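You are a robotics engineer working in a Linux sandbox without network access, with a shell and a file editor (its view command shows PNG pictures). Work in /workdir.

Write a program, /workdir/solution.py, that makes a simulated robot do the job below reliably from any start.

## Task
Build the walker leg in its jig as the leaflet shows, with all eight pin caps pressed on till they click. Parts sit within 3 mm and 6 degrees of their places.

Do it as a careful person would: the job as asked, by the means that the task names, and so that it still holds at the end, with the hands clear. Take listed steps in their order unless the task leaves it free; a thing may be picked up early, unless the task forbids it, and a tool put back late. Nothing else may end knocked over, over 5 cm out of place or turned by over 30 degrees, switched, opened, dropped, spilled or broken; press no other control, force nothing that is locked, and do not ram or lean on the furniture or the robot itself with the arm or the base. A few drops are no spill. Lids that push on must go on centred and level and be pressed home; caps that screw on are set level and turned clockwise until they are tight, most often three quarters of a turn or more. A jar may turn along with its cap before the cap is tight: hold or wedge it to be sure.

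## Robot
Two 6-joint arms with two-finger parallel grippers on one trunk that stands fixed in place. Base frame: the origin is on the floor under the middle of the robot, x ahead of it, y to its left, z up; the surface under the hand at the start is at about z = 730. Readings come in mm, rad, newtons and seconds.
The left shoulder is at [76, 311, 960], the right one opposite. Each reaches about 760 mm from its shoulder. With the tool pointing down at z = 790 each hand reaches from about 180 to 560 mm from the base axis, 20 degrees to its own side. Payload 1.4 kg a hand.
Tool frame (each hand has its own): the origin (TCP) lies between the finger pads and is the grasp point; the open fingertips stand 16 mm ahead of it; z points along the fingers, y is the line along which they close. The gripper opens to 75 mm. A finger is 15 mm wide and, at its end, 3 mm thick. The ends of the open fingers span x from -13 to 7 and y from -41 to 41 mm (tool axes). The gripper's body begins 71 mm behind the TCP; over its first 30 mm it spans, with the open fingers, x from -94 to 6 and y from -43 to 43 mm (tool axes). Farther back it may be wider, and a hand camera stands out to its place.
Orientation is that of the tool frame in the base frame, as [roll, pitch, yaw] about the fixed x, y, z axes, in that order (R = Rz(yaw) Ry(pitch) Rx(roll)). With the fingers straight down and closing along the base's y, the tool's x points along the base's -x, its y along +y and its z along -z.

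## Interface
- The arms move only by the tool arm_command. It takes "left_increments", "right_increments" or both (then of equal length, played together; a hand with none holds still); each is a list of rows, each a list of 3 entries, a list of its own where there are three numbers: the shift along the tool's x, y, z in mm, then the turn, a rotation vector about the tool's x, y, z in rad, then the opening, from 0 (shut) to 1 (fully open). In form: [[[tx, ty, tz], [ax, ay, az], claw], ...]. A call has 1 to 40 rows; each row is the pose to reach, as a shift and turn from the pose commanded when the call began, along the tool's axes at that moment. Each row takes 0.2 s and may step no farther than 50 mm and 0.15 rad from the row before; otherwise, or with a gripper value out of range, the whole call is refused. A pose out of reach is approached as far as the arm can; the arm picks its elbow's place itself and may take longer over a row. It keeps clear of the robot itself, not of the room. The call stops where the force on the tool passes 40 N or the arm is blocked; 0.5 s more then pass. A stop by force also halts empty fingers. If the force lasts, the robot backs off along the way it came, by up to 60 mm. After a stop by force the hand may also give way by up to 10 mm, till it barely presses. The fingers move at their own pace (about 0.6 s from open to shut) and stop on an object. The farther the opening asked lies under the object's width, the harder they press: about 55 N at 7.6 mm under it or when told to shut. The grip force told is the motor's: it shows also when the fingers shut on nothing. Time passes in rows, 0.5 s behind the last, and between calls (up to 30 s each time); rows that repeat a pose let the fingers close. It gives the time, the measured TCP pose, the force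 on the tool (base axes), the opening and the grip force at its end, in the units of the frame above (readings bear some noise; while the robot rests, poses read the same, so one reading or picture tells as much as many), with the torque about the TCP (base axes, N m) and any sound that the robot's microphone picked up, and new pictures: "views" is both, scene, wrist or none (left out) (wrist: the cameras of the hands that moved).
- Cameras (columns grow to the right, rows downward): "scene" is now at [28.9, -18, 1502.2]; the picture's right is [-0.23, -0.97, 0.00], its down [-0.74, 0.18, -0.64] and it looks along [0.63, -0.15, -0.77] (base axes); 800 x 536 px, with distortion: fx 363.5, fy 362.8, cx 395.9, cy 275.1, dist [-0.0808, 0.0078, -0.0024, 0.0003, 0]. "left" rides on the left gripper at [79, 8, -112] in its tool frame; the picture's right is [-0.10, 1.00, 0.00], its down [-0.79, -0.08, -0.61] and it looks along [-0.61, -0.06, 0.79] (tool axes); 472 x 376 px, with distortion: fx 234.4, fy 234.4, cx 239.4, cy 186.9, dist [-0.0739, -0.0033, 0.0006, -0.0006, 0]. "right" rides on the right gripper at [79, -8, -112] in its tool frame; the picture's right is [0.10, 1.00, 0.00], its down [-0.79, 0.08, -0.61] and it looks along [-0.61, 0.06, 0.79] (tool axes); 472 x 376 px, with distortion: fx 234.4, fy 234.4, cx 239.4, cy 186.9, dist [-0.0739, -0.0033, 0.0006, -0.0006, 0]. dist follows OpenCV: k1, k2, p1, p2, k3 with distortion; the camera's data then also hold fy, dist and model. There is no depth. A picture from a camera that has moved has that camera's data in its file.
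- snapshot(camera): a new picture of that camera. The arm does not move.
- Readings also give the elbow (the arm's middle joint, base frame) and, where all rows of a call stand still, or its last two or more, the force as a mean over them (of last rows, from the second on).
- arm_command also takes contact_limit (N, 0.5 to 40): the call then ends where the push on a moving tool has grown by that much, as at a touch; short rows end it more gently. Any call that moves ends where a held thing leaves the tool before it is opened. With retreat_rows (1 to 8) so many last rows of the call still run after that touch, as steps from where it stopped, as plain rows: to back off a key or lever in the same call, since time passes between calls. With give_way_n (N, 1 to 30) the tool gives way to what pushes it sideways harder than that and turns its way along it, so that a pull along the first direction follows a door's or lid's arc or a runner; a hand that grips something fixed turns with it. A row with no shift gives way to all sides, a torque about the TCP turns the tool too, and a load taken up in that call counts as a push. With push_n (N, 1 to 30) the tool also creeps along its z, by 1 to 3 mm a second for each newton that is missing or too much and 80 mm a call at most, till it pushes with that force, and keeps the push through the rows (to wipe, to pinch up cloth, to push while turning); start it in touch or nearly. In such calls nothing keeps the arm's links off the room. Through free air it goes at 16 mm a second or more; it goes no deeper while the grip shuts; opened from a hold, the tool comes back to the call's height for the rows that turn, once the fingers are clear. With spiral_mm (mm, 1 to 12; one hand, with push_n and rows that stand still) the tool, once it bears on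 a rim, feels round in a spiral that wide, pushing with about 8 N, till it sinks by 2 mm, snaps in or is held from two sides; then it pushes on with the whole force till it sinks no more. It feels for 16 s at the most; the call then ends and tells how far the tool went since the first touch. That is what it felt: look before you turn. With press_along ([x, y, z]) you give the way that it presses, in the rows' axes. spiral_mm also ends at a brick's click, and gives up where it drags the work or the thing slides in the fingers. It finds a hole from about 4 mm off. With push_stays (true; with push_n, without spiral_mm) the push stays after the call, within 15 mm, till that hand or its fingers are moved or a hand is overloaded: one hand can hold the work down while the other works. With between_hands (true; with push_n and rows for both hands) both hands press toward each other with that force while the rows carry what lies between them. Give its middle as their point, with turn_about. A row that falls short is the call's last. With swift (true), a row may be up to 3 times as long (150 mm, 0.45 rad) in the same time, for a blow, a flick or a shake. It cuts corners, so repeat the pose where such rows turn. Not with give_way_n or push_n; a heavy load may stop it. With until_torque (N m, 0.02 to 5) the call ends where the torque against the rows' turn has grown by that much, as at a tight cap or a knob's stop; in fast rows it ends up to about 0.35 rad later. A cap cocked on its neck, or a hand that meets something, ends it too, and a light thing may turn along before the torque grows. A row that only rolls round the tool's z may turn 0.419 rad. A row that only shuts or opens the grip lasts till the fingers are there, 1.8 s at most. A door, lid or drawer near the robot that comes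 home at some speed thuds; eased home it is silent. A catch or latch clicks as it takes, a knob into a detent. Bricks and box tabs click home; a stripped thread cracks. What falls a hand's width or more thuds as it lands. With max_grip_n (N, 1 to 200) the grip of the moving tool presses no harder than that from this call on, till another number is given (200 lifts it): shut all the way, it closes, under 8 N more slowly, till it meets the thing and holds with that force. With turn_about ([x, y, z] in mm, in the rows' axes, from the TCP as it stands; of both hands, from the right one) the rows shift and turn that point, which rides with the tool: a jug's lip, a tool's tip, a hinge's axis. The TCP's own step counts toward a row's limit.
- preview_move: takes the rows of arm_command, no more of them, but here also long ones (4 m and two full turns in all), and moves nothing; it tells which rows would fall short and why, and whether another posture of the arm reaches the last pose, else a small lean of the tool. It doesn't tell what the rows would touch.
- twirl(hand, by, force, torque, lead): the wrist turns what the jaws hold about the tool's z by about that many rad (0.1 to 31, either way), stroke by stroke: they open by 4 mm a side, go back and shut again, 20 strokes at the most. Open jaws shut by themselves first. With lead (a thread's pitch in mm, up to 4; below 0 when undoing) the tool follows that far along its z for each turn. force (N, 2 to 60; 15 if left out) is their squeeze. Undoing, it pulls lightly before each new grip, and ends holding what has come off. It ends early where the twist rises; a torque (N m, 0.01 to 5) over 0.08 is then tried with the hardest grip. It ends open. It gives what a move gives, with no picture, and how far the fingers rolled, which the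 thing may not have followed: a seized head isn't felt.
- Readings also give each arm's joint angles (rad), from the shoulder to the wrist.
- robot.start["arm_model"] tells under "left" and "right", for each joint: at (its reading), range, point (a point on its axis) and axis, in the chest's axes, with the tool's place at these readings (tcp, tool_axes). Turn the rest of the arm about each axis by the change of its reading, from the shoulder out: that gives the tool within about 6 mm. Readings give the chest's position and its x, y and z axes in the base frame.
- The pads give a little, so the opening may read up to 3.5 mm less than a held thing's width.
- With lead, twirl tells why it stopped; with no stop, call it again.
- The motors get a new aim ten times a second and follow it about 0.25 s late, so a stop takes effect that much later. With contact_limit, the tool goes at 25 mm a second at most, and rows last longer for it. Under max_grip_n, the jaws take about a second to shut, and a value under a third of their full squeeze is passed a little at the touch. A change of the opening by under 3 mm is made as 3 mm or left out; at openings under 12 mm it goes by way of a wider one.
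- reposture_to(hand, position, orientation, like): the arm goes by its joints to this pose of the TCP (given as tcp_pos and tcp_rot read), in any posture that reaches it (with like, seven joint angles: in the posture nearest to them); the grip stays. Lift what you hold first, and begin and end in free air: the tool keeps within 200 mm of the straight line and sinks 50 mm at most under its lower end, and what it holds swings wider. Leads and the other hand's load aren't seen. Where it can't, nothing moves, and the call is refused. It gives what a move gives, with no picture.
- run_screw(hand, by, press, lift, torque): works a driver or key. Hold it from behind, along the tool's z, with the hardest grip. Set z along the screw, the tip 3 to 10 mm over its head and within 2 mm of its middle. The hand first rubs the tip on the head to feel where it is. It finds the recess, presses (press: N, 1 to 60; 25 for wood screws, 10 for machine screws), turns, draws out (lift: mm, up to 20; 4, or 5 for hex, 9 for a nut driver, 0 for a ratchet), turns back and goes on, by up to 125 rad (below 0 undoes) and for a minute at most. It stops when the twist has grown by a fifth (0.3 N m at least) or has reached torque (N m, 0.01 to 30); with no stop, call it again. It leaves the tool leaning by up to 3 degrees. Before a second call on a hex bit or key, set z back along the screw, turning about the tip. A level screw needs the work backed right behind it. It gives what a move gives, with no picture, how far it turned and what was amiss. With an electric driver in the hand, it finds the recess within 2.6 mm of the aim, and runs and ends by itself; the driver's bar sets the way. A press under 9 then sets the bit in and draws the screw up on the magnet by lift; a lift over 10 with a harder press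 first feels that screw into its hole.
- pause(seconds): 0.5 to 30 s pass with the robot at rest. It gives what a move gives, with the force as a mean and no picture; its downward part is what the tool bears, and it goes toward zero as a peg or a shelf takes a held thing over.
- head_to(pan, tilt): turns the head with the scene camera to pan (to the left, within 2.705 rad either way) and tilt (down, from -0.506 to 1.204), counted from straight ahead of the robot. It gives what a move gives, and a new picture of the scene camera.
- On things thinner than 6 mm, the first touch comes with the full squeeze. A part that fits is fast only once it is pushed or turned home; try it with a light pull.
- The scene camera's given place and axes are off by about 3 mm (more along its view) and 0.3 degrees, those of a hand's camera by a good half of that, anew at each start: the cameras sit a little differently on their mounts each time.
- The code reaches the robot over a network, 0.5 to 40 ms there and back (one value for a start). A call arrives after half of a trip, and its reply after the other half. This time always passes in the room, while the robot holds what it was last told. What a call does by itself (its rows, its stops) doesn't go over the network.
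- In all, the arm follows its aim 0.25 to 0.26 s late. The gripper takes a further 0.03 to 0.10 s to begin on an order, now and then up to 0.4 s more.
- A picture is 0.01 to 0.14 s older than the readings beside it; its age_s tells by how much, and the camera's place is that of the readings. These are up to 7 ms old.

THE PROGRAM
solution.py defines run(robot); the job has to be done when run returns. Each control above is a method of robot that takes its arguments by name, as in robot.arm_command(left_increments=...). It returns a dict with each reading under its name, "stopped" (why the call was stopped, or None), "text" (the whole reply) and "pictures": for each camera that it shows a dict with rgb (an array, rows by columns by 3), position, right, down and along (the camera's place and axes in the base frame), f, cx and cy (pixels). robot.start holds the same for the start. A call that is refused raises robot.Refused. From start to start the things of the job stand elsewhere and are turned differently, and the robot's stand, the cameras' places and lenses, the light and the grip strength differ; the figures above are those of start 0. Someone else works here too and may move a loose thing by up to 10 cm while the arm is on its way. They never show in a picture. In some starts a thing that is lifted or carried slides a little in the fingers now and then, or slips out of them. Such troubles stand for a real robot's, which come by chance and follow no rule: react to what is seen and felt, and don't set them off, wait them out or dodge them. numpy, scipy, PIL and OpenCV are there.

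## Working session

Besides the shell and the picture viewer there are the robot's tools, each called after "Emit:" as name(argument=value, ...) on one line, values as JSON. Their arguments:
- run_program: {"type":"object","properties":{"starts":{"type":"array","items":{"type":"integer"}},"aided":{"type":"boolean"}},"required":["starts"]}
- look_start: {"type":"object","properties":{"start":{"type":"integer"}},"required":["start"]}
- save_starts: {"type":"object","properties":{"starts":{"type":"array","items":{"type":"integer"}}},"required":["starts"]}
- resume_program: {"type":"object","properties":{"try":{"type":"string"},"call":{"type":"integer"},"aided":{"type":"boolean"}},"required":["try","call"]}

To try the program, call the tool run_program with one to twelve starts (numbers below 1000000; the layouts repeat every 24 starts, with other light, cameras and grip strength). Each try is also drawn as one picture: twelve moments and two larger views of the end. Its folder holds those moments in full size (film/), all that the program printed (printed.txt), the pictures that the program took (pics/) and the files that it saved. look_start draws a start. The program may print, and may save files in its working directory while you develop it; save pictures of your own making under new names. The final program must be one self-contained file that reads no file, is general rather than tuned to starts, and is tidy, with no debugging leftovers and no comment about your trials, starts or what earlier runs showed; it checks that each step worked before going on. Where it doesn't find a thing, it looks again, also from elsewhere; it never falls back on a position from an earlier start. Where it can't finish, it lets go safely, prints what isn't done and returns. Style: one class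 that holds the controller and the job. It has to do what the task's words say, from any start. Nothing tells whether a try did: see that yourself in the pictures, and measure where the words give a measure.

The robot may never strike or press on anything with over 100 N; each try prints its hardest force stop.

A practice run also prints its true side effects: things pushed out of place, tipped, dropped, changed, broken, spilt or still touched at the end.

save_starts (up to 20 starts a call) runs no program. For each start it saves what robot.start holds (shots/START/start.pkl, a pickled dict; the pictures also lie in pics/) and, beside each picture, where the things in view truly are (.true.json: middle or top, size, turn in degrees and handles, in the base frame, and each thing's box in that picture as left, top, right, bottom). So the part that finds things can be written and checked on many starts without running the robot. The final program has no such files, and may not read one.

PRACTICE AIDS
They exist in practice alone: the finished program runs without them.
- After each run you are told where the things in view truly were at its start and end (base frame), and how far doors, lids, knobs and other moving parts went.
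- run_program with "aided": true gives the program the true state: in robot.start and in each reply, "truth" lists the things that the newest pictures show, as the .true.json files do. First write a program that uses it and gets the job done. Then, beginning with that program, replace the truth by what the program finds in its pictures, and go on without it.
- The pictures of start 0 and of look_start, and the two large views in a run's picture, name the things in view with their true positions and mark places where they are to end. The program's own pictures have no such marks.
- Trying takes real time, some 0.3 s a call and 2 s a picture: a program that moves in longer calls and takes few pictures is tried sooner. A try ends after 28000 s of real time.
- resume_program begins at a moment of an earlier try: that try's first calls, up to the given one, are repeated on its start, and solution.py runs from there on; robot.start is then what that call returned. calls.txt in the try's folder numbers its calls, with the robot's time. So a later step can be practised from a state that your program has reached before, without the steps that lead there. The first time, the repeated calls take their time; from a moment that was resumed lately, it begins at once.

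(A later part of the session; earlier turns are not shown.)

View /tmp/m.png

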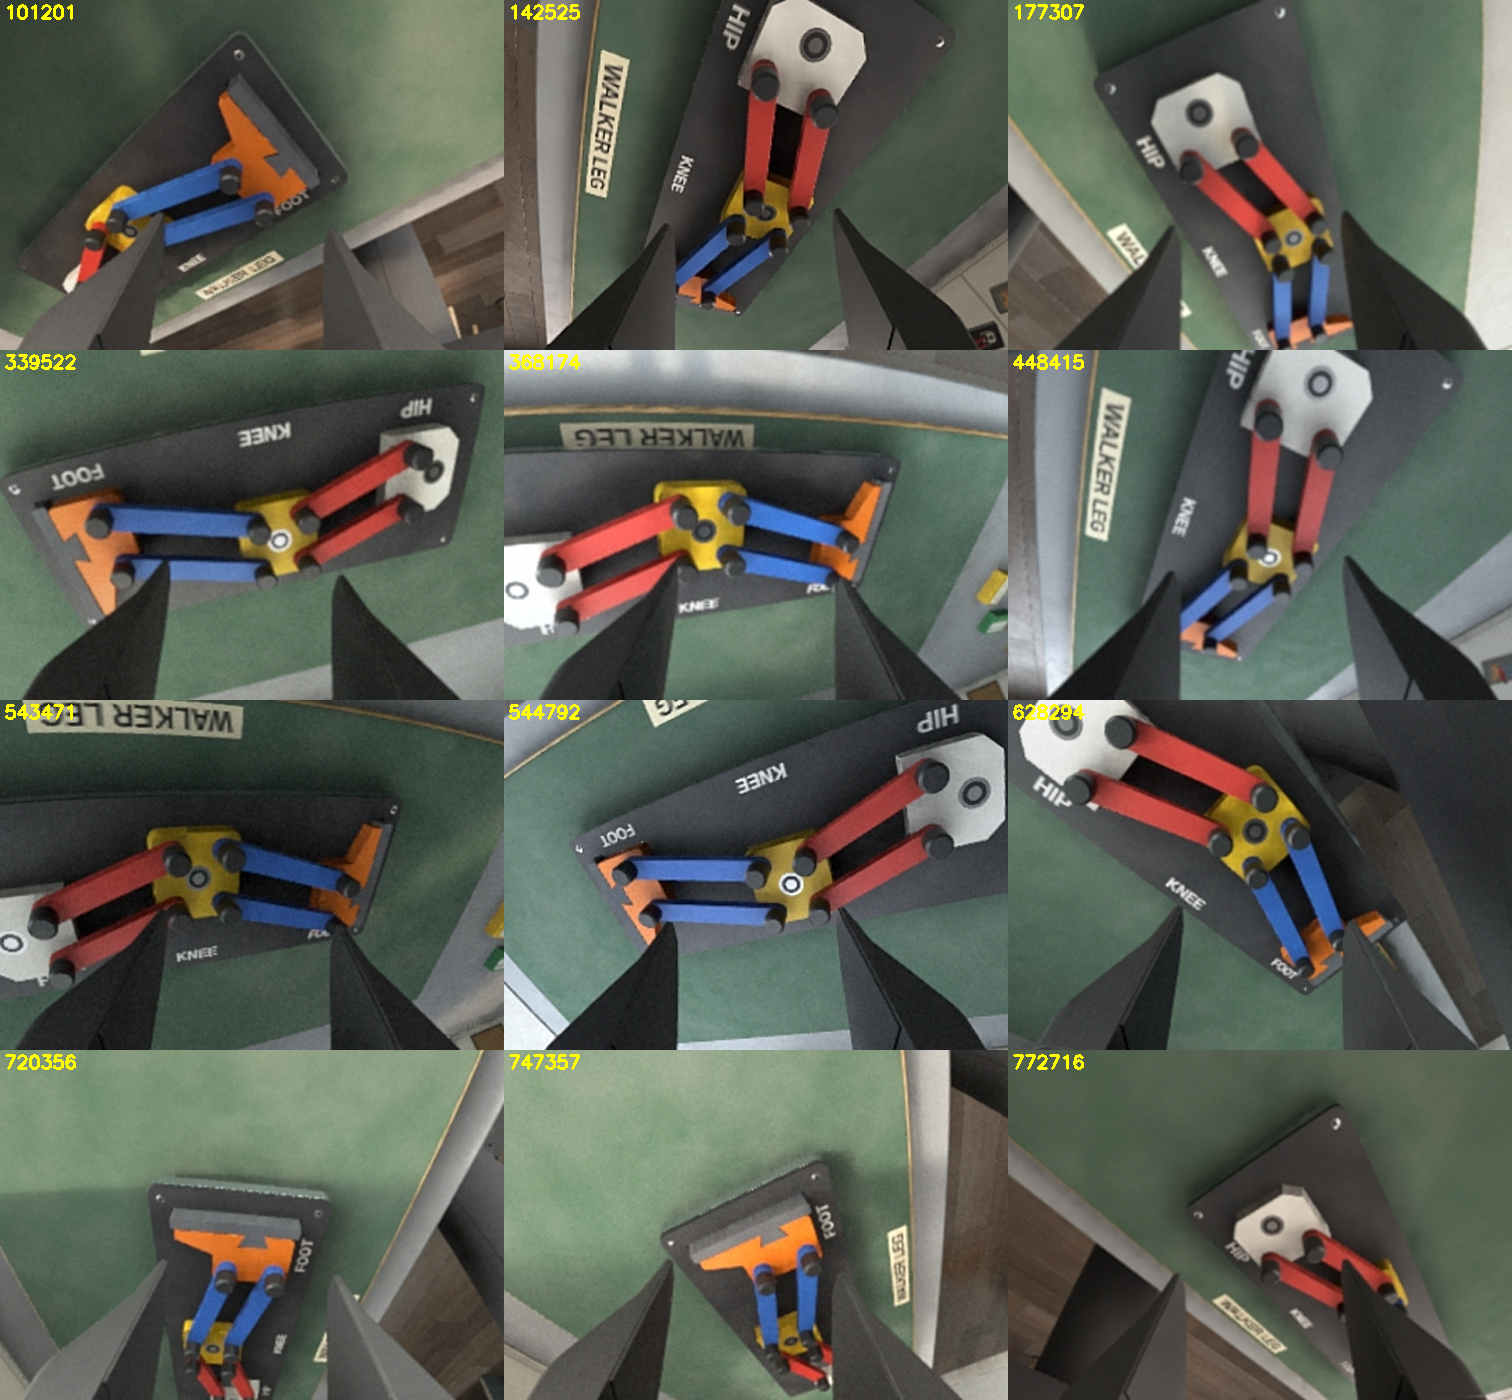

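Emit:
run_program(starts=[795144,705145,642146,815475,891316,950669,739542,807727,285320,320241,695434,882707])

```text
start 795144: the program ran to its end; ended at 801 s after 465 calls; force stops 0; side effects: none; picture: runs/053_start795144/film.png
truly, at the start (base frame, mm): leg jig middle [442.0, -42.0, 751.0], turned -90.0 degrees; hip block middle [335.0, 77.0, 758.0], turned 4.0 degrees; knee block middle [649.0, 297.0, 756.0], turned 85.0 degrees; foot block middle [628.0, 142.0, 758.0], turned 134.0 degrees; foot sole middle [527.0, 194.0, 750.0], turned 15.0 degrees; thigh link middle [377.0, 289.0, 746.0], turned -168.0 degrees; thigh link middle [464.0, 197.0, 746.0], turned -92.0 degrees; shin link middle [380.0, 201.0, 746.0], turned -140.0 degrees; shin link middle [571.0, -203.0, 746.0], turned -116.0 degrees; pin cap middle [634.0, -219.0, 748.0], turned 152.0 degrees; pin cap middle [525.0, -125.0, 748.0], turned 178.0 degrees; pin cap middle [494.0, -234.0, 748.0], turned -1.0 degrees; pin cap middle [527.0, 84.0, 748.0], turned 103.0 degrees; pin cap middle [580.0, -287.0, 748.0], turned 31.0 degrees; pin cap middle [591.0, -331.0, 748.0], turned 89.0 degrees; pin cap middle [547.0, 2.0, 748.0], turned 53.0 degrees
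truly, at the end (base frame, mm): leg jig middle [442.0, -42.0, 751.0], turned -90.0 degrees; hip block middle [431.0, 61.0, 771.0], turned -90.0 degrees; knee block middle [457.0, -38.0, 771.0], turned 90.0 degrees; foot block middle [444.0, -149.0, 771.0], turned -90.0 degrees; foot sole middle [444.0, -169.0, 763.0], turned -90.0 degrees; thigh link middle [461.0, 12.0, 775.0], turned 110.0 degrees; thigh link middle [427.0, 12.0, 775.0], turned 111.0 degrees; shin link middle [427.0, -96.0, 775.0], turned -107.0 degrees; shin link middle [461.0, -96.0, 775.0], turned -107.0 degrees; pin cap middle [414.0, 47.0, 785.0], turned 126.0 degrees; pin cap middle [440.0, -23.0, 785.0], turned 118.0 degrees; pin cap middle [440.0, -53.0, 785.0], turned 17.0 degrees; pin cap middle [474.0, -23.0, 785.0], turned 105.0 degrees; pin cap middle [414.0, -140.0, 785.0], turned 58.0 degrees; pin cap middle [474.0, -53.0, 785.0], turned 137.0 degrees; pin cap middle [448.0, 47.0, 785.0], turned 43.0 degrees
Setback: the shin did not go in.
The leg is built and all eight caps clicked.

start 705145: the program ran to its end; ended at 794 s after 462 calls; force stops 0; side effects: none; picture: runs/053_start705145/film.png
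truly, at the start (base frame, mm): leg jig middle [442.0, 8.0, 751.0], turned -90.0 degrees; hip block middle [541.0, 207.0, 758.0], turned -107.0 degrees; knee block middle [621.0, 272.0, 758.0], turned -177.0 degrees; foot block middle [550.0, 351.0, 758.0], turned 76.0 degrees; foot sole middle [612.0, -8.0, 750.0], turned -63.0 degrees; thigh link middle [344.0, 110.0, 746.0], turned -71.0 degrees; thigh link middle [449.0, 351.0, 746.0], turned 37.0 degrees; shin link middle [433.0, 253.0, 746.0], turned -85.0 degrees; shin link middle [485.0, -337.0, 746.0], turned 13.0 degrees; pin cap middle [576.0, 48.0, 748.0], turned -121.0 degrees; pin cap middle [311.0, -230.0, 736.0], turned -179.0 degrees; pin cap middle [547.0, -68.0, 748.0], turned -34.0 degrees; pin cap middle [376.0, -300.0, 748.0], turned -139.0 degrees; pin cap middle [636.0, -196.0, 748.0], turned -136.0 degrees; pin cap middle [356.0, -339.0, 748.0], turned -46.0 degrees; pin cap middle [590.0, -162.0, 748.0], turned -115.0 degrees
truly, at the end (base frame, mm): leg jig middle [442.0, 8.0, 751.0], turned -90.0 degrees; hip block middle [431.0, 110.0, 771.0], turned -90.0 degrees; knee block middle [457.0, 12.0, 771.0], turned 89.0 degrees; foot block middle [444.0, -98.0, 771.0], turned -90.0 degrees; foot sole middle [444.0, -118.0, 763.0], turned -90.0 degrees; thigh link middle [428.0, 62.0, 775.0], turned -69.0 degrees; thigh link middle [461.0, 62.0, 775.0], turned -69.0 degrees; shin link middle [427.0, -46.0, 775.0], turned -107.0 degrees; shin link middle [461.0, -46.0, 775.0], turned 73.0 degrees; pin cap middle [475.0, 27.0, 785.0], turned -59.0 degrees; pin cap middle [448.0, -89.0, 785.0], turned -89.0 degrees; pin cap middle [474.0, -3.0, 785.0], turned -19.0 degrees; pin cap middle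 [440.0, -3.0, 785.0], turned 158.0 degrees; pin cap middle [414.0, 97.0, 785.0], turned -62.0 degrees; pin cap middle [414.0, -89.0, 785.0], turned -128.0 degrees; pin cap middle [441.0, 27.0, 785.0], turned 38.0 degrees
Setback: the cap did not go in.
The leg is built and all eight caps clicked.

start 642146: the program ran to its end; ended at 865 s after 488 calls; force stops 0; side effects: none; picture: runs/053_start642146/film.png
truly, at the start (base frame, mm): leg jig middle [492.0, -42.0, 751.0], turned -90.0 degrees; knee block middle [668.0, 288.0, 758.0], turned 135.0 degrees; foot block middle [359.0, 55.0, 754.0], turned 180.0 degrees; foot sole middle [633.0, -182.0, 750.0], turned 162.0 degrees; thigh link middle [541.0, 191.0, 746.0], turned 68.0 degrees; thigh link middle [423.0, 304.0, 746.0], turned 177.0 degrees; shin link middle [431.0, 263.0, 746.0], turned 10.0 degrees; pin cap middle [424.0, -319.0, 748.0], turned -166.0 degrees; pin cap middle [376.0, -73.0, 748.0], turned -139.0 degrees; pin cap middle [374.0, -166.0, 748.0], turned 53.0 degrees; pin cap middle [377.0, -408.0, 736.0], turned 112.0 degrees; pin cap middle [575.0, -363.0, 748.0], turned 142.0 degrees; pin cap middle [466.0, -274.0, 748.0], turned 58.0 degrees; pin cap middle [674.0, -68.0, 748.0], turned -113.0 degrees; green project board middle [530.0, -40.0, 736.0], turned -90.0 degrees
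truly, at the end (base frame, mm): leg jig middle [492.0, -42.0, 751.0], turned -90.0 degrees; hip block middle [481.0, 60.0, 771.0], turned -90.0 degrees; knee block middle [508.0, -38.0, 771.0], turned 90.0 degrees; foot block middle [494.0, -148.0, 771.0], turned -90.0 degrees; foot sole middle [494.0, -168.0, 763.0], turned -90.0 degrees; thigh link middle [477.0, 12.0, 775.0], turned -69.0 degrees; thigh link middle [511.0, 12.0, 775.0], turned 111.0 degrees; shin link middle [478.0, -96.0, 775.0], turned 73.0 degrees; shin link middle [512.0, -96.0, 775.0], turned -107.0 degrees; pin cap middle [491.0, -53.0, 785.0], turned -135.0 degrees; pin cap middle [464.0, 47.0, 785.0], turned 43.0 degrees; pin cap middle [498.0, 47.0, 785.0], turned -120.0 degrees; pin cap middle [491.0, -23.0, 785.0], turned 8.0 degrees; pin cap middle [499.0, -139.0, 785.0], turned -37.0 degrees; pin cap middle [465.0, -139.0, 785.0], turned 174.0 degrees; pin cap middle [525.0, -53.0, 785.0], turned 77.0 degrees
truly, parts that move: brown mailer right front ear turns from 90 (shut) to 0 (open) degrees: -0 at the start, -0 to -0 on the way, -0 at the end; brown mailer right inner wall turns from 90 (shut) to 0 (open) degrees: 0 at the start, 0 to 0 on the way, 0 at the end
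Setback: the sole is not where it was.
Setback: the sole did not go in.
Setback: the shin did not go in.
The leg is built and all eight caps clicked.

start 815475: the program ran to its end; ended at 2245 s after 1092 calls; force stops 0; side effects: none; picture: runs/053_start815475/film.png
truly, at the start (base frame, mm): leg jig middle [342.0, 0.0, 751.0], turned -84.0 degrees; hip block middle [532.0, 105.0, 758.0], turned -58.0 degrees; knee block middle [596.0, 293.0, 757.0], turned -35.0 degrees; foot block middle [266.0, 220.0, 758.0], turned -32.0 degrees; foot sole middle [556.0, -17.0, 750.0], turned -68.0 degrees; thigh link middle [281.0, 320.0, 746.0], turned 13.0 degrees; thigh link middle [473.0, 203.0, 746.0], turned -83.0 degrees; shin link middle [472.0, 335.0, 746.0], turned -178.0 degrees; shin link middle [541.0, -97.0, 746.0], turned 25.0 degrees; pin cap middle [262.0, -309.0, 736.0], turned -1.0 degrees; pin cap middle [455.0, -40.0, 748.0], turned 51.0 degrees; pin cap middle [322.0, -339.0, 748.0], turned -117.0 degrees; pin cap middle [362.0, -308.0, 748.0], turned 146.0 degrees; pin cap middle [533.0, -222.0, 748.0], turned -32.0 degrees; pin cap middle [293.0, -191.0, 748.0], turned 73.0 degrees; pin cap middle [516.0, -282.0, 748.0], turned 40.0 degrees
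truly, at the end (base frame, mm): leg jig middle [342.0, 0.0, 751.0], turned -84.0 degrees; hip block middle [320.0, 100.0, 771.0], turned -84.0 degrees; knee block middle [357.0, 6.0, 771.0], turned -84.0 degrees; foot block middle [356.0, -106.0, 771.0], turned -84.0 degrees; foot sole middle [358.0, -126.0, 763.0], turned -84.0 degrees; thigh link middle [322.0, 52.0, 775.0], turned -63.0 degrees; thigh link middle [355.0, 55.0, 775.0], turned 117.0 degrees; shin link middle [367.0, -52.0, 775.0], turned 80.0 degrees; shin link middle [334.0, -55.0, 775.0], turned 80.0 degrees; pin cap middle [372.0, 22.0, 785.0], turned 125.0 degrees; pin cap middle [305.0, 85.0, 785.0], turned -104.0 degrees; pin cap middle [338.0, 88.0, 785.0], turned -173.0 degrees; pin cap middle [339.0, 19.0, 785.0], turned 81.0 degrees; pin cap middle [342.0, -11.0, 785.0], turned 19.0 degrees; pin cap middle [375.0, -8.0, 785.0], turned 170.0 degrees; pin cap middle [359.0, -97.0, 785.0], turned -100.0 degrees
Setback: the cap is not where it was.
Setback: the cap did not go in.
Setback: the cap does not sit right.
Setback: there is no way to take the cap.
Setback: the cap is not where it was.
Setback: the cap is not where it was.
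Setback: there is no way to take the cap.
Setback: the cap is not in the fingers as it should be.
Setback: there is no way to take the cap.
Setback: there is no way to take the cap.
Setback: the cap is not in the fingers as it should be.
Setback: the cap is not in the fingers as it should be.
Setback: the cap did not go in.
Setback: the cap did not go in.
The leg is built and all eight caps clicked.

start 891316: the program ran to its end; ended at 770 s after 449 calls; force stops 0; side effects: none; picture: runs/053_start891316/film.png
truly, at the start (base frame, mm): leg jig middle [392.0, -92.0, 751.0], turned -90.0 degrees; hip block middle [479.0, 281.0, 753.0], turned -101.0 degrees; knee block middle [557.0, 141.0, 758.0], turned -100.0 degrees; foot block middle [568.0, 2.0, 758.0], turned -119.0 degrees; foot sole middle [423.0, -349.0, 750.0], turned 124.0 degrees; thigh link middle [288.0, 147.0, 746.0], turned 64.0 degrees; thigh link middle [370.0, 231.0, 746.0], turned 4.0 degrees; shin link middle [462.0, 177.0, 746.0], turned 79.0 degrees; shin link middle [532.0, -219.0, 746.0], turned 61.0 degrees; pin cap middle [259.0, -368.0, 736.0], turned 177.0 degrees; pin cap middle [294.0, -411.0, 748.0], turned -155.0 degrees; pin cap middle [525.0, -292.0, 748.0], turned 33.0 degrees; pin cap middle [530.0, -392.0, 748.0], turned -33.0 degrees; pin cap middle [587.0, -166.0, 748.0], turned 74.0 degrees; pin cap middle [284.0, -248.0, 748.0], turned 120.0 degrees; pin cap middle [331.0, -459.0, 736.0], turned -52.0 degrees
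truly, at the end (base frame, mm): leg jig middle [392.0, -92.0, 751.0], turned -90.0 degrees; hip block middle [381.0, 10.0, 771.0], turned -90.0 degrees; knee block middle [407.0, -88.0, 771.0], turned -90.0 degrees; foot block middle [394.0, -198.0, 771.0], turned -90.0 degrees; foot sole middle [394.0, -218.0, 763.0], turned -91.0 degrees; thigh link middle [377.0, -39.0, 775.0], turned -69.0 degrees; thigh link middle [411.0, -39.0, 775.0], turned -70.0 degrees; shin link middle [377.0, -146.0, 775.0], turned 73.0 degrees; shin link middle [411.0, -146.0, 775.0], turned 73.0 degrees; pin cap middle [424.0, -103.0, 785.0], turned -95.0 degrees; pin cap middle [398.0, -189.0, 785.0], turned 88.0 degrees; pin cap middle [398.0, -3.0, 785.0], turned -99.0 degrees; pin cap middle [424.0, -73.0, 785.0], turned 166.0 degrees; pin cap middle [364.0, -3.0, 785.0], turned -117.0 degrees; pin cap middle [364.0, -189.0, 785.0], turned -8.0 degrees; pin cap middle [390.0, -103.0, 785.0], turned 174.0 degrees
The leg is built and all eight caps clicked.

start 950669: the program ran to its end; ended at 768 s after 464 calls; force stops 0; side effects: none; picture: runs/053_start950669/film.png
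truly, at the start (base frame, mm): leg jig middle [392.0, -92.0, 751.0], turned -90.0 degrees; hip block middle [440.0, 119.0, 758.0], turned -95.0 degrees; knee block middle [553.0, 128.0, 758.0], turned 30.0 degrees; foot block middle [554.0, 10.0, 758.0], turned -122.0 degrees; foot sole middle [430.0, -372.0, 750.0], turned -149.0 degrees; thigh link middle [334.0, 241.0, 746.0], turned 174.0 degrees; thigh link middle [426.0, 277.0, 743.0], turned -72.0 degrees; shin link middle [272.0, 141.0, 746.0], turned -75.0 degrees; shin link middle [554.0, -339.0, 746.0], turned -70.0 degrees; pin cap middle [307.0, -230.0, 748.0], turned 67.0 degrees; pin cap middle [501.0, -148.0, 748.0], turned -22.0 degrees; pin cap middle [345.0, -399.0, 748.0], turned 25.0 degrees; pin cap middle [270.0, -386.0, 748.0], turned -164.0 degrees; pin cap middle [301.0, -201.0, 748.0], turned -7.0 degrees; pin cap middle [529.0, -415.0, 748.0], turned -111.0 degrees; pin cap middle [319.0, -338.0, 748.0], turned 178.0 degrees
truly, at the end (base frame, mm): leg jig middle [392.0, -92.0, 751.0], turned -90.0 degrees; hip block middle [381.0, 10.0, 771.0], turned -90.0 degrees; knee block middle [407.0, -88.0, 771.0], turned 90.0 degrees; foot block middle [394.0, -198.0, 771.0], turned -90.0 degrees; foot sole middle [394.0, -218.0, 763.0], turned -90.0 degrees; thigh link middle [411.0, -38.0, 775.0], turned 111.0 degrees; thigh link middle [377.0, -38.0, 775.0], turned 111.0 degrees; shin link middle [377.0, -146.0, 775.0], turned -107.0 degrees; shin link middle [411.0, -146.0, 775.0], turned -107.0 degrees; pin cap middle [364.0, -189.0, 785.0], turned -8.0 degrees; pin cap middle [390.0, -103.0, 785.0], turned 0.0 degrees; pin cap middle [364.0, -3.0, 785.0], turned -45.0 degrees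; pin cap middle [390.0, -73.0, 785.0], turned 64.0 degrees; pin cap middle [398.0, -189.0, 785.0], turned -69.0 degrees; pin cap middle [424.0, -73.0, 785.0], turned 89.0 degrees; pin cap middle [398.0, -3.0, 785.0], turned 108.0 degrees
Setback: the shin did not go in.
Setback: the cap did not go in.
Setback: the cap did not go in.
The leg is built and all eight caps clicked.

start 739542: the program ran to its end; ended at 857 s after 477 calls; force stops 0; side effects: none; picture: runs/053_start739542/film.png
truly, at the start (base frame, mm): leg jig middle [442.0, -42.0, 751.0], turned -90.0 degrees; hip block middle [515.0, 326.0, 754.0], turned 179.0 degrees; knee block middle [549.0, 219.0, 758.0], turned -7.0 degrees; foot block middle [652.0, 0.0, 754.0], turned -7.0 degrees; foot sole middle [634.0, 108.0, 750.0], turned 6.0 degrees; thigh link middle [291.0, 252.0, 734.0], turned 87.0 degrees; thigh link middle [530.0, 147.0, 746.0], turned 23.0 degrees; shin link middle [333.0, 110.0, 746.0], turned -75.0 degrees; shin link middle [503.0, -325.0, 746.0], turned 163.0 degrees; pin cap middle [553.0, -151.0, 748.0], turned -146.0 degrees; pin cap middle [343.0, -118.0, 748.0], turned -98.0 degrees; pin cap middle [617.0, -332.0, 748.0], turned 136.0 degrees; pin cap middle [616.0, -148.0, 748.0], turned -144.0 degrees; pin cap middle [524.0, -375.0, 748.0], turned -97.0 degrees; pin cap middle [352.0, -188.0, 748.0], turned 64.0 degrees; pin cap middle [549.0, -92.0, 748.0], turned -143.0 degrees
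truly, at the end (base frame, mm): leg jig middle [442.0, -42.0, 751.0], turned -90.0 degrees; hip block middle [431.0, 60.0, 771.0], turned -91.0 degrees; knee block middle [457.0, -38.0, 771.0], turned 90.0 degrees; foot block middle [443.0, -148.0, 771.0], turned -90.0 degrees; foot sole middle [444.0, -168.0, 763.0], turned -91.0 degrees; thigh link middle [461.0, 12.0, 775.0], turned -69.0 degrees; thigh link middle [427.0, 12.0, 775.0], turned -69.0 degrees; shin link middle [461.0, -96.0, 775.0], turned -107.0 degrees; shin link middle [427.0, -96.0, 775.0], turned -107.0 degrees; pin cap middle [448.0, -139.0, 785.0], turned -128.0 degrees; pin cap middle [414.0, -139.0, 785.0], turned -98.0 degrees; pin cap middle [448.0, 47.0, 785.0], turned 138.0 degrees; pin cap middle [440.0, -53.0, 785.0], turned 146.0 degrees; pin cap middle [440.0, -23.0, 785.0], turned 127.0 degrees; pin cap middle [474.0, -53.0, 785.0], turned 78.0 degrees; pin cap middle [474.0, -23.0, 785.0], turned -128.0 degrees
Setback: the shin did not go in.
The leg is built and all eight caps clicked.

start 807727: the program ran to its end; ended at 902 s after 527 calls; force stops 0; side effects: none; picture: runs/053_start807727/film.png
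truly, at the start (base frame, mm): leg jig middle [392.0, -42.0, 751.0], turned -90.0 degrees; hip block middle [564.0, 325.0, 755.0], turned 31.0 degrees; knee block middle [424.0, 320.0, 756.0], turned 40.0 degrees; foot block middle [545.0, 52.0, 758.0], turned -56.0 degrees; foot sole middle [255.0, -67.0, 738.0], turned 87.0 degrees; thigh link middle [361.0, 193.0, 746.0], turned -172.0 degrees; thigh link middle [273.0, 55.0, 746.0], turned -144.0 degrees; shin link middle [256.0, 258.0, 740.0], turned -102.0 degrees; shin link middle [517.0, -309.0, 746.0], turned -80.0 degrees; pin cap middle [532.0, -115.0, 748.0], turned -48.0 degrees; pin cap middle [403.0, -380.0, 748.0], turned 34.0 degrees; pin cap middle [548.0, -187.0, 748.0], turned -117.0 degrees; pin cap middle [281.0, -312.0, 748.0], turned 87.0 degrees; pin cap middle [454.0, -281.0, 748.0], turned 77.0 degrees; pin cap middle [342.0, -354.0, 748.0], turned 17.0 degrees; pin cap middle [600.0, -132.0, 736.0], turned -11.0 degrees
truly, at the end (base frame, mm): leg jig middle [392.0, -42.0, 751.0], turned -90.0 degrees; hip block middle [381.0, 60.0, 771.0], turned -90.0 degrees; knee block middle [407.0, -38.0, 771.0], turned 90.0 degrees; foot block middle [393.0, -148.0, 771.0], turned -90.0 degrees; foot sole middle [394.0, -168.0, 763.0], turned -90.0 degrees; thigh link middle [411.0, 12.0, 775.0], turned 110.0 degrees; thigh link middle [377.0, 12.0, 775.0], turned 110.0 degrees; shin link middle [411.0, -96.0, 775.0], turned -107.0 degrees; shin link middle [377.0, -96.0, 775.0], turned 73.0 degrees; pin cap middle [398.0, 47.0, 785.0], turned -27.0 degrees; pin cap middle [390.0, -23.0, 785.0], turned 160.0 degrees; pin cap middle [364.0, -139.0, 785.0], turned -94.0 degrees; pin cap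 middle [398.0, -139.0, 785.0], turned -34.0 degrees; pin cap middle [424.0, -53.0, 785.0], turned 150.0 degrees; pin cap middle [424.0, -23.0, 785.0], turned 5.0 degrees; pin cap middle [364.0, 47.0, 785.0], turned 139.0 degrees
Setback: the hip did not go in.
Setback: the sole did not go in.
Setback: the thigh did not go in.
Setback: the arm did not get there.
Setback: the shin is not where it was.
Setback: the cap did not go in.
Setback: the cap did not go in.
The leg is built and all eight caps clicked.

start 285320: the program ran to its end; ended at 828 s after 486 calls; force stops 0; side effects: none; picture: runs/053_start285320/film.png
truly, at the start (base frame, mm): leg jig middle [342.0, 58.0, 751.0], turned -90.0 degrees; hip block middle [517.0, 187.0, 758.0], turned -154.0 degrees; knee block middle [473.0, 429.0, 754.0], turned -156.0 degrees; foot block middle [333.0, 401.0, 758.0], turned -83.0 degrees; foot sole middle [228.0, 92.0, 750.0], turned 77.0 degrees; thigh link middle [416.0, 320.0, 746.0], turned 84.0 degrees; thigh link middle [538.0, 72.0, 746.0], turned -85.0 degrees; shin link middle [285.0, 271.0, 746.0], turned -150.0 degrees; shin link middle [561.0, -136.0, 734.0], turned -89.0 degrees; pin cap middle [248.0, 162.0, 748.0], turned 171.0 degrees; pin cap middle [422.0, -286.0, 748.0], turned 99.0 degrees; pin cap middle [502.0, -71.0, 748.0], turned -76.0 degrees; pin cap middle [259.0, -284.0, 748.0], turned 157.0 degrees; pin cap middle [230.0, -143.0, 748.0], turned 36.0 degrees; pin cap middle [224.0, -88.0, 748.0], turned 167.0 degrees; pin cap middle [248.0, 43.0, 748.0], turned -12.0 degrees
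truly, at the end (base frame, mm): leg jig middle [342.0, 58.0, 751.0], turned -90.0 degrees; hip block middle [331.0, 161.0, 771.0], turned -90.0 degrees; knee block middle [357.0, 62.0, 771.0], turned -90.0 degrees; foot block middle [344.0, -48.0, 771.0], turned -89.0 degrees; foot sole middle [344.0, -68.0, 763.0], turned -90.0 degrees; thigh link middle [361.0, 112.0, 775.0], turned -70.0 degrees; thigh link middle [327.0, 112.0, 775.0], turned 110.0 degrees; shin link middle [361.0, 4.0, 775.0], turned 73.0 degrees; shin link middle [327.0, 4.0, 775.0], turned 73.0 degrees; pin cap middle [314.0, 147.0, 785.0], turned 21.0 degrees; pin cap middle [340.0, 77.0, 785.0], turned 55.0 degrees; pin cap middle [374.0, 77.0, 785.0], turned 92.0 degrees; pin cap middle [374.0, 47.0, 785.0], turned 55.0 degrees; pin cap middle [340.0, 47.0, 785.0], turned 69.0 degrees; pin cap middle [348.0, -39.0, 785.0], turned 109.0 degrees; pin cap middle [348.0, 147.0, 785.0], turned 149.0 degrees
Setback: the sole did not go in.
Setback: the cap is not in the fingers as it should be.
The leg is built and all eight caps clicked.

start 320241: the program ran to its end; ended at 932 s after 514 calls; force stops 0; side effects: none; picture: runs/053_start320241/film.png
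truly, at the start (base frame, mm): leg jig middle [392.0, -92.0, 751.0], turned -90.0 degrees; hip block middle [584.0, -136.0, 758.0], turned 137.0 degrees; knee block middle [602.0, 204.0, 755.0], turned -124.0 degrees; foot block middle [534.0, 19.0, 758.0], turned -86.0 degrees; foot sole middle [604.0, -230.0, 739.0], turned 4.0 degrees; thigh link middle [334.0, 200.0, 746.0], turned 172.0 degrees; thigh link middle [453.0, 145.0, 746.0], turned 112.0 degrees; shin link middle [283.0, 9.0, 746.0], turned 83.0 degrees; shin link middle [530.0, -46.0, 746.0], turned 23.0 degrees; pin cap middle [275.0, -277.0, 748.0], turned 43.0 degrees; pin cap middle [351.0, -436.0, 748.0], turned -141.0 degrees; pin cap middle [358.0, -360.0, 748.0], turned 86.0 degrees; pin cap middle [527.0, -374.0, 748.0], turned 142.0 degrees; pin cap middle [398.0, -373.0, 748.0], turned -15.0 degrees; pin cap middle [452.0, -362.0, 748.0], turned 94.0 degrees; pin cap middle [496.0, -112.0, 748.0], turned -64.0 degrees
truly, at the end (base frame, mm): leg jig middle [392.0, -92.0, 751.0], turned -90.0 degrees; hip block middle [381.0, 10.0, 771.0], turned -90.0 degrees; knee block middle [407.0, -88.0, 771.0], turned -90.0 degrees; foot block middle [394.0, -198.0, 771.0], turned -90.0 degrees; foot sole middle [394.0, -218.0, 763.0], turned -90.0 degrees; thigh link middle [411.0, -39.0, 775.0], turned 111.0 degrees; thigh link middle [377.0, -39.0, 775.0], turned 110.0 degrees; shin link middle [411.0, -146.0, 775.0], turned 73.0 degrees; shin link middle [377.0, -146.0, 775.0], turned 73.0 degrees; pin cap middle [364.0, -3.0, 785.0], turned -75.0 degrees; pin cap middle [424.0, -73.0, 785.0], turned 143.0 degrees; pin cap middle [390.0, -103.0, 785.0], turned 0.0 degrees; pin cap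 middle [398.0, -3.0, 785.0], turned 6.0 degrees; pin cap middle [390.0, -73.0, 785.0], turned -89.0 degrees; pin cap middle [424.0, -103.0, 785.0], turned 18.0 degrees; pin cap middle [364.0, -189.0, 785.0], turned 100.0 degrees
The leg is built and all eight caps clicked.

start 695434: the program ran to its end; ended at 734 s after 448 calls; force stops 0; side effects: none; picture: runs/053_start695434/film.png
truly, at the start (base frame, mm): leg jig middle [442.0, -92.0, 751.0], turned -90.0 degrees; hip block middle [331.0, 36.0, 758.0], turned 50.0 degrees; knee block middle [572.0, 139.0, 758.0], turned -119.0 degrees; foot block middle [584.0, 19.0, 758.0], turned -86.0 degrees; foot sole middle [535.0, -191.0, 750.0], turned -169.0 degrees; thigh link middle [335.0, 175.0, 746.0], turned 40.0 degrees; thigh link middle [459.0, 111.0, 746.0], turned 172.0 degrees; shin link middle [466.0, 268.0, 744.0], turned 50.0 degrees; shin link middle [543.0, -413.0, 746.0], turned -151.0 degrees; pin cap middle [500.0, -309.0, 748.0], turned 169.0 degrees; pin cap middle [306.0, -456.0, 736.0], turned -51.0 degrees; pin cap middle [365.0, -271.0, 748.0], turned 168.0 degrees; pin cap middle [354.0, -453.0, 736.0], turned 124.0 degrees; pin cap middle [579.0, -341.0, 748.0], turned -11.0 degrees; pin cap middle [452.0, -459.0, 736.0], turned 63.0 degrees; pin cap middle [613.0, -243.0, 748.0], turned -29.0 degrees
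truly, at the end (base frame, mm): leg jig middle [442.0, -92.0, 751.0], turned -90.0 degrees; hip block middle [431.0, 10.0, 771.0], turned -90.0 degrees; knee block middle [457.0, -88.0, 771.0], turned -90.0 degrees; foot block middle [443.0, -198.0, 771.0], turned -90.0 degrees; foot sole middle [444.0, -218.0, 763.0], turned -90.0 degrees; thigh link middle [427.0, -39.0, 775.0], turned -70.0 degrees; thigh link middle [461.0, -39.0, 775.0], turned 110.0 degrees; shin link middle [427.0, -146.0, 775.0], turned -107.0 degrees; shin link middle [461.0, -146.0, 775.0], turned -107.0 degrees; pin cap middle [414.0, -3.0, 785.0], turned 95.0 degrees; pin cap middle [440.0, -103.0, 785.0], turned -127.0 degrees; pin cap middle [448.0, -189.0, 785.0], turned 70.0 degrees; pin cap middle [474.0, -103.0, 785.0], turned 139.0 degrees; pin cap middle [440.0, -73.0, 785.0], turned -21.0 degrees; pin cap middle [474.0, -73.0, 785.0], turned -73.0 degrees; pin cap middle [448.0, -3.0, 785.0], turned 66.0 degrees
The leg is built and all eight caps clicked.

start 882707: the program ran to its end; ended at 1188 s after 645 calls; force stops 0; side effects: none; picture: runs/053_start882707/film.png
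truly, at the start (base frame, mm): leg jig middle [442.0, -42.0, 751.0], turned -90.0 degrees; hip block middle [514.0, 327.0, 754.0], turned 170.0 degrees; knee block middle [597.0, 289.0, 758.0], turned 166.0 degrees; foot block middle [562.0, 34.0, 758.0], turned 86.0 degrees; foot sole middle [581.0, -82.0, 750.0], turned -136.0 degrees; thigh link middle [370.0, 184.0, 746.0], turned -52.0 degrees; thigh link middle [348.0, 299.0, 746.0], turned -4.0 degrees; shin link middle [519.0, 207.0, 746.0], turned -91.0 degrees; shin link middle [410.0, -400.0, 741.0], turned 169.0 degrees; pin cap middle [554.0, -251.0, 748.0], turned 69.0 degrees; pin cap middle [346.0, -155.0, 748.0], turned 42.0 degrees; pin cap middle [652.0, -42.0, 736.0], turned -83.0 degrees; pin cap middle [490.0, -309.0, 748.0], turned 74.0 degrees; pin cap middle [525.0, -350.0, 748.0], turned 104.0 degrees; pin cap middle [492.0, -246.0, 748.0], turned 144.0 degrees; green project board middle [480.0, -40.0, 736.0], turned -90.0 degrees
truly, at the end (base frame, mm): leg jig middle [442.0, -42.0, 751.0], turned -90.0 degrees; hip block middle [431.0, 61.0, 771.0], turned -90.0 degrees; knee block middle [457.0, -38.0, 771.0], turned 90.0 degrees; foot block middle [443.0, -148.0, 771.0], turned -90.0 degrees; foot sole middle [443.0, -168.0, 763.0], turned -90.0 degrees; thigh link middle [461.0, 12.0, 775.0], turned -70.0 degrees; thigh link middle [427.0, 12.0, 775.0], turned -70.0 degrees; shin link middle [427.0, -96.0, 775.0], turned 73.0 degrees; shin link middle [460.0, -96.0, 775.0], turned -107.0 degrees; pin cap middle [474.0, -53.0, 785.0], turned 31.0 degrees; pin cap middle [414.0, -139.0, 785.0], turned -13.0 degrees; pin cap middle [440.0, -23.0, 785.0], turned 60.0 degrees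; pin cap middle [414.0, 47.0, 785.0], turned -34.0 degrees; pin cap middle [440.0, -53.0, 785.0], turned -103.0 degrees; pin cap middle [474.0, -23.0, 785.0], turned -47.0 degrees; pin cap middle [448.0, -139.0, 785.0], turned 146.0 degrees
truly, parts that move: brown mailer right front ear turns from 90 (shut) to 0 (open) degrees: -0 at the start, -0 to -0 on the way, -0 at the end
Setback: the cap did not go in.
Setback: the cap did not go in.
Setback: the cap is not where it was.
Setback: the cap did not go in.
Setback: the cap is not where it was.
Setback: the cap did not go in.
Setback: the cap did not go in.
Setback: the cap did not go in.
Setback: the cap did not go in.
The leg is built and all eight caps clicked.
```

```bash
cd /workdir && python3 - <<'E'
import glob,cv2,numpy as np
ims=[]
for d in sorted(glob.glob('runs/053_*')):
    f=sorted(glob.glob(d+'/pics/*.png'),key=lambda s:int(s.split('/')[-1].split('_')[0]))[-1]
    im=cv2.imread(f); im=cv2.resize(im[:250,60:420],None,fx=1.4,fy=1.4,interpolation=cv2.INTER_CUBIC)
    cv2.putText(im,d[14:],(4,18),0,.6,(0,255,255),2); ims.append(im)
cv2.imwrite('/tmp/m.png',np.vstack([np.hstack(ims[i:i+3]) for i in range(0,12,3)]))
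ims=[]
for d in sorted(glob.glob('runs/05[23]_*')):
    f=sorted(glob.glob(d+'/film/*.png'))[-1]; im=cv2.imread(f)
    h=cv2.cvtColor(im,cv2.COLOR_BGR2HSV)
    m=((h[...,0]<4)|(h[...,0]>175))&(h[...,1]>150)&(h[...,2]>90); m[:170]=0; m[:,500:]=0; m[:,:200]=0
    y,x=np.median(np.argwhere(m),0).astype(int)
    c=cv2.resize(im[y-30:y+30,x-80:x+80],None,fx=3,fy=3,interpolation=cv2.INTER_CUBIC)
    cv2.putText(c,d[14:],(4,14),0,.5,(0,255,255),1); ims.append(c)
cv2.imwrite('/tmp/m2.png',np.vstack([np.hstack(ims[i:i+4]) for i in range(0,24,4)]))
E
cat runs/05[23]_*/printed.txt | sed 's/stopped in row.*held thing left.*/held thing left/' | sort | uniq -c | sort -rn; echo; grep -l "left the tool\|not in the fingers" runs/05[23]_*/printed.txt; grep -l "did not go in" runs/05[23]_*/printed.txt | wc -l; cmp solution.py runs/053_start882707/solution.py && cmp solution.py runs/052_start772716/solution.py && echo same
```

```text
     30 Setback: the cap did not go in.
     24 The leg is built and all eight caps clicked.
      5 Setback: the cap is not where it was.
      5 Setback: the cap is not in the fingers as it should be.
      4 Setback: there is no way to take the cap.
      4 Setback: the sole did not go in.
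      4 Setback: the shin did not go in.
      3 Setback: the thigh did not go in.
      2 Setback: the hip did not go in.
      2 Setback: the fingers met something beside the shin.
      2 Setback: the arm did not get there.
      2 Setback: held thing left
      1 Setback: there is no way to take the shin.
      1 Setback: the thigh is not where it was.
      1 Setback: the sole is not where it was.
      1 Setback: the shin is not where it was.
      1 Setback: the fingers met something beside the thigh.
      1 Setback: the cap does not sit right.

runs/052_start177307/printed.txt
runs/052_start543471/printed.txt
runs/052_start628294/printed.txt
runs/053_start285320/printed.txt
runs/053_start815475/printed.txt
19
same
```

View /tmp/m.png

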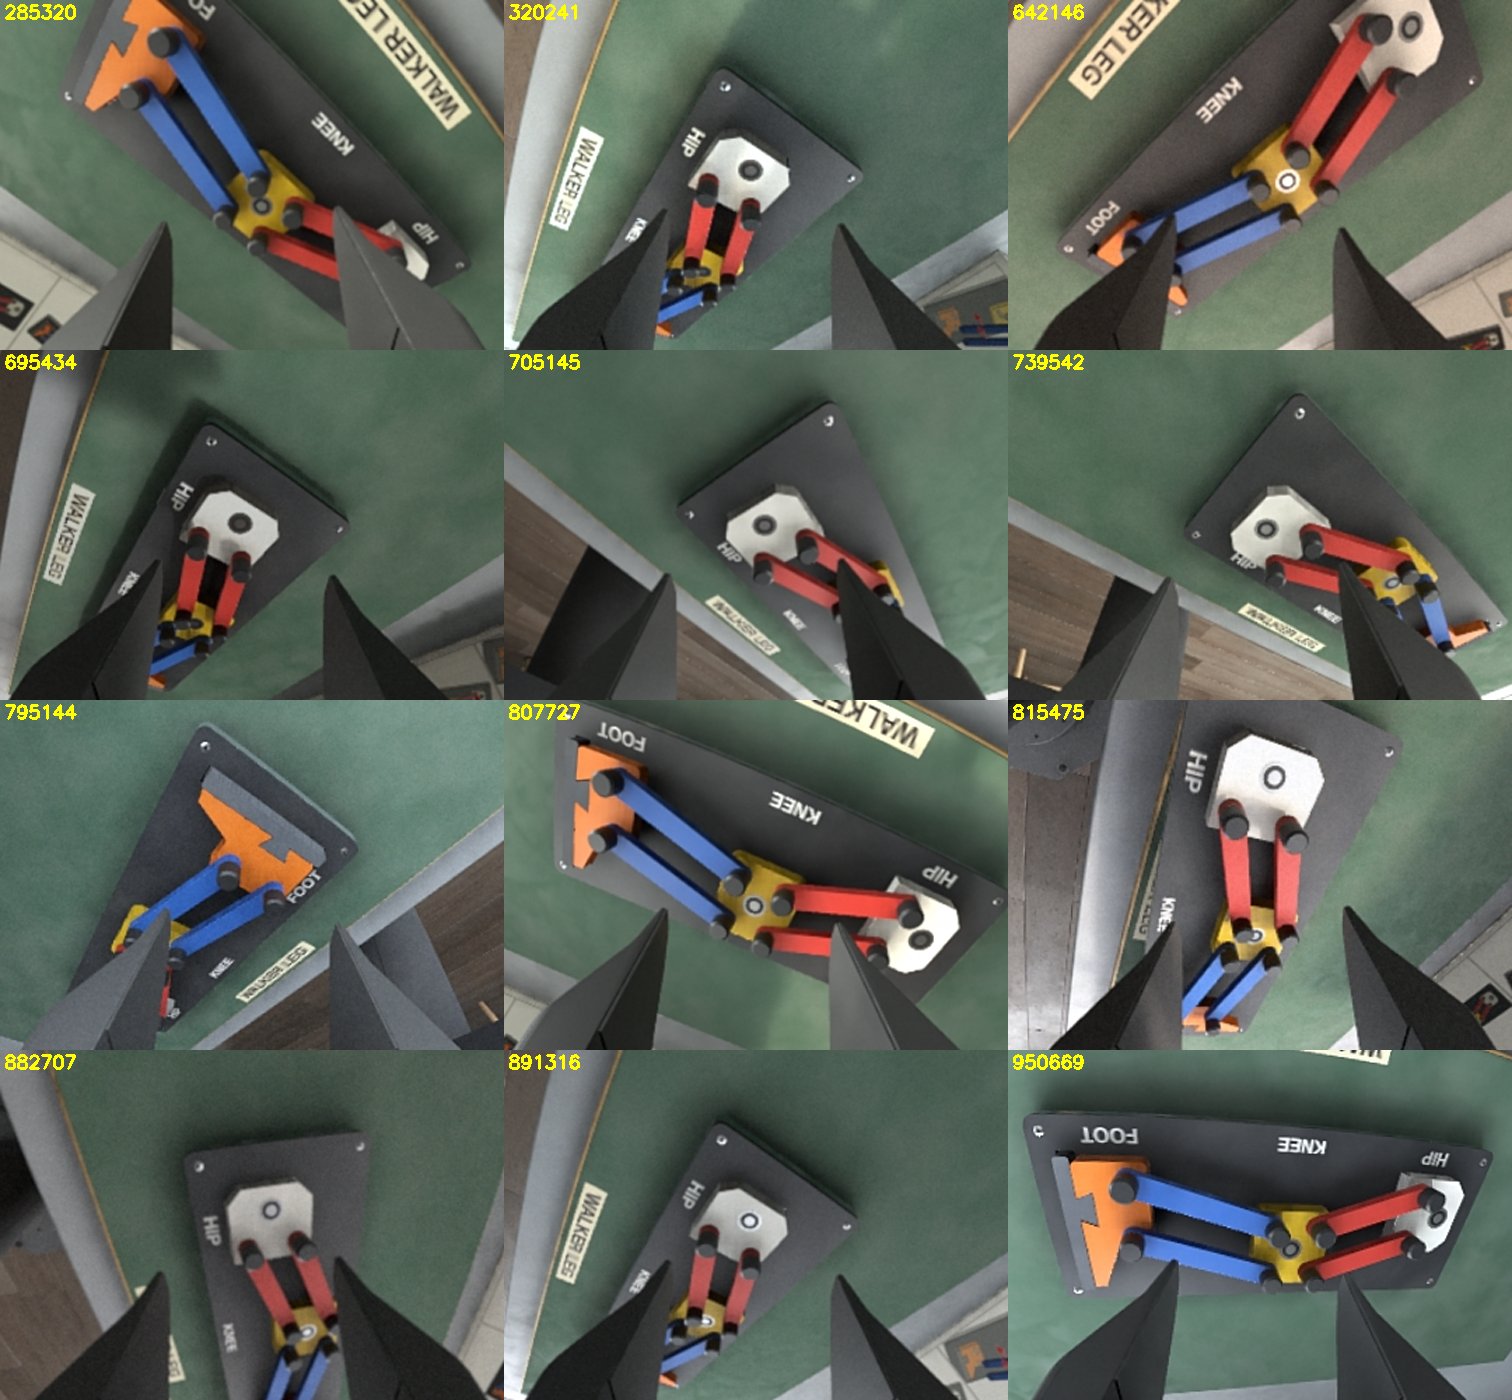

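View /tmp/m2.png

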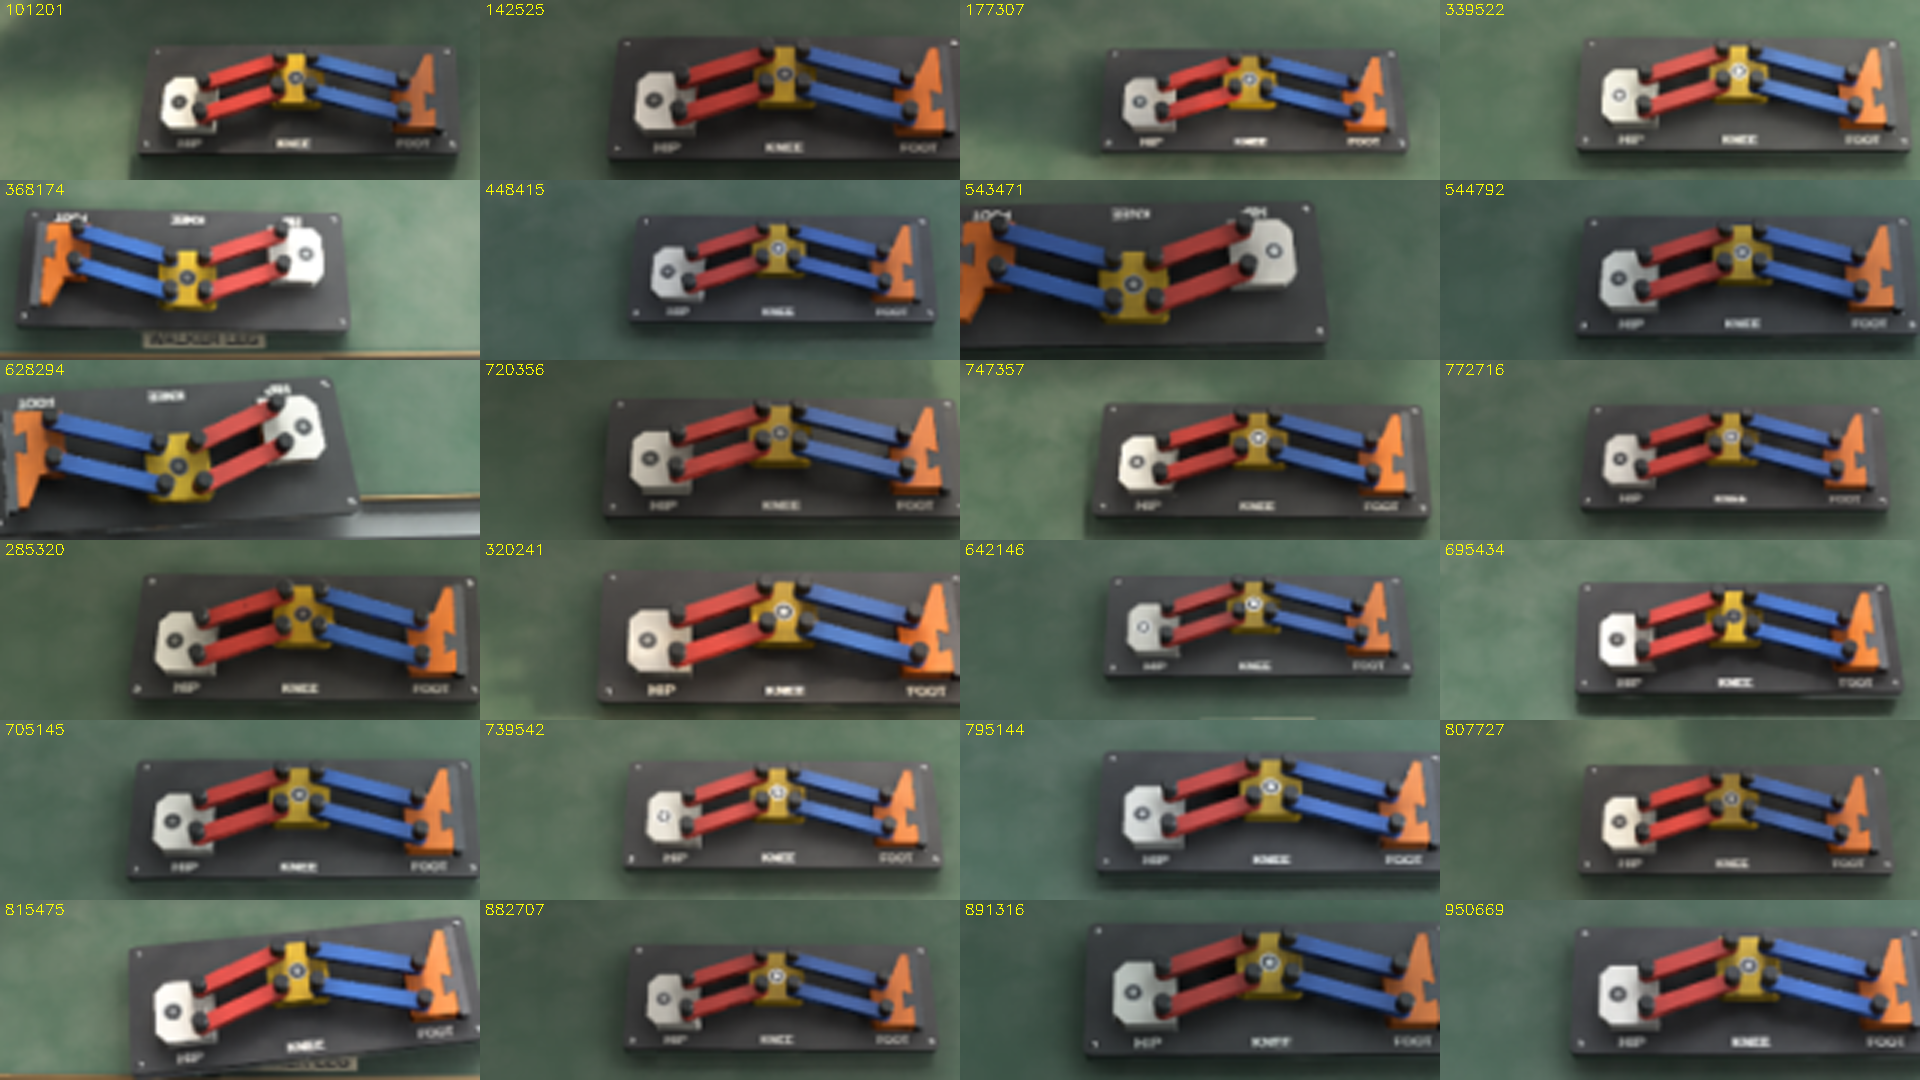

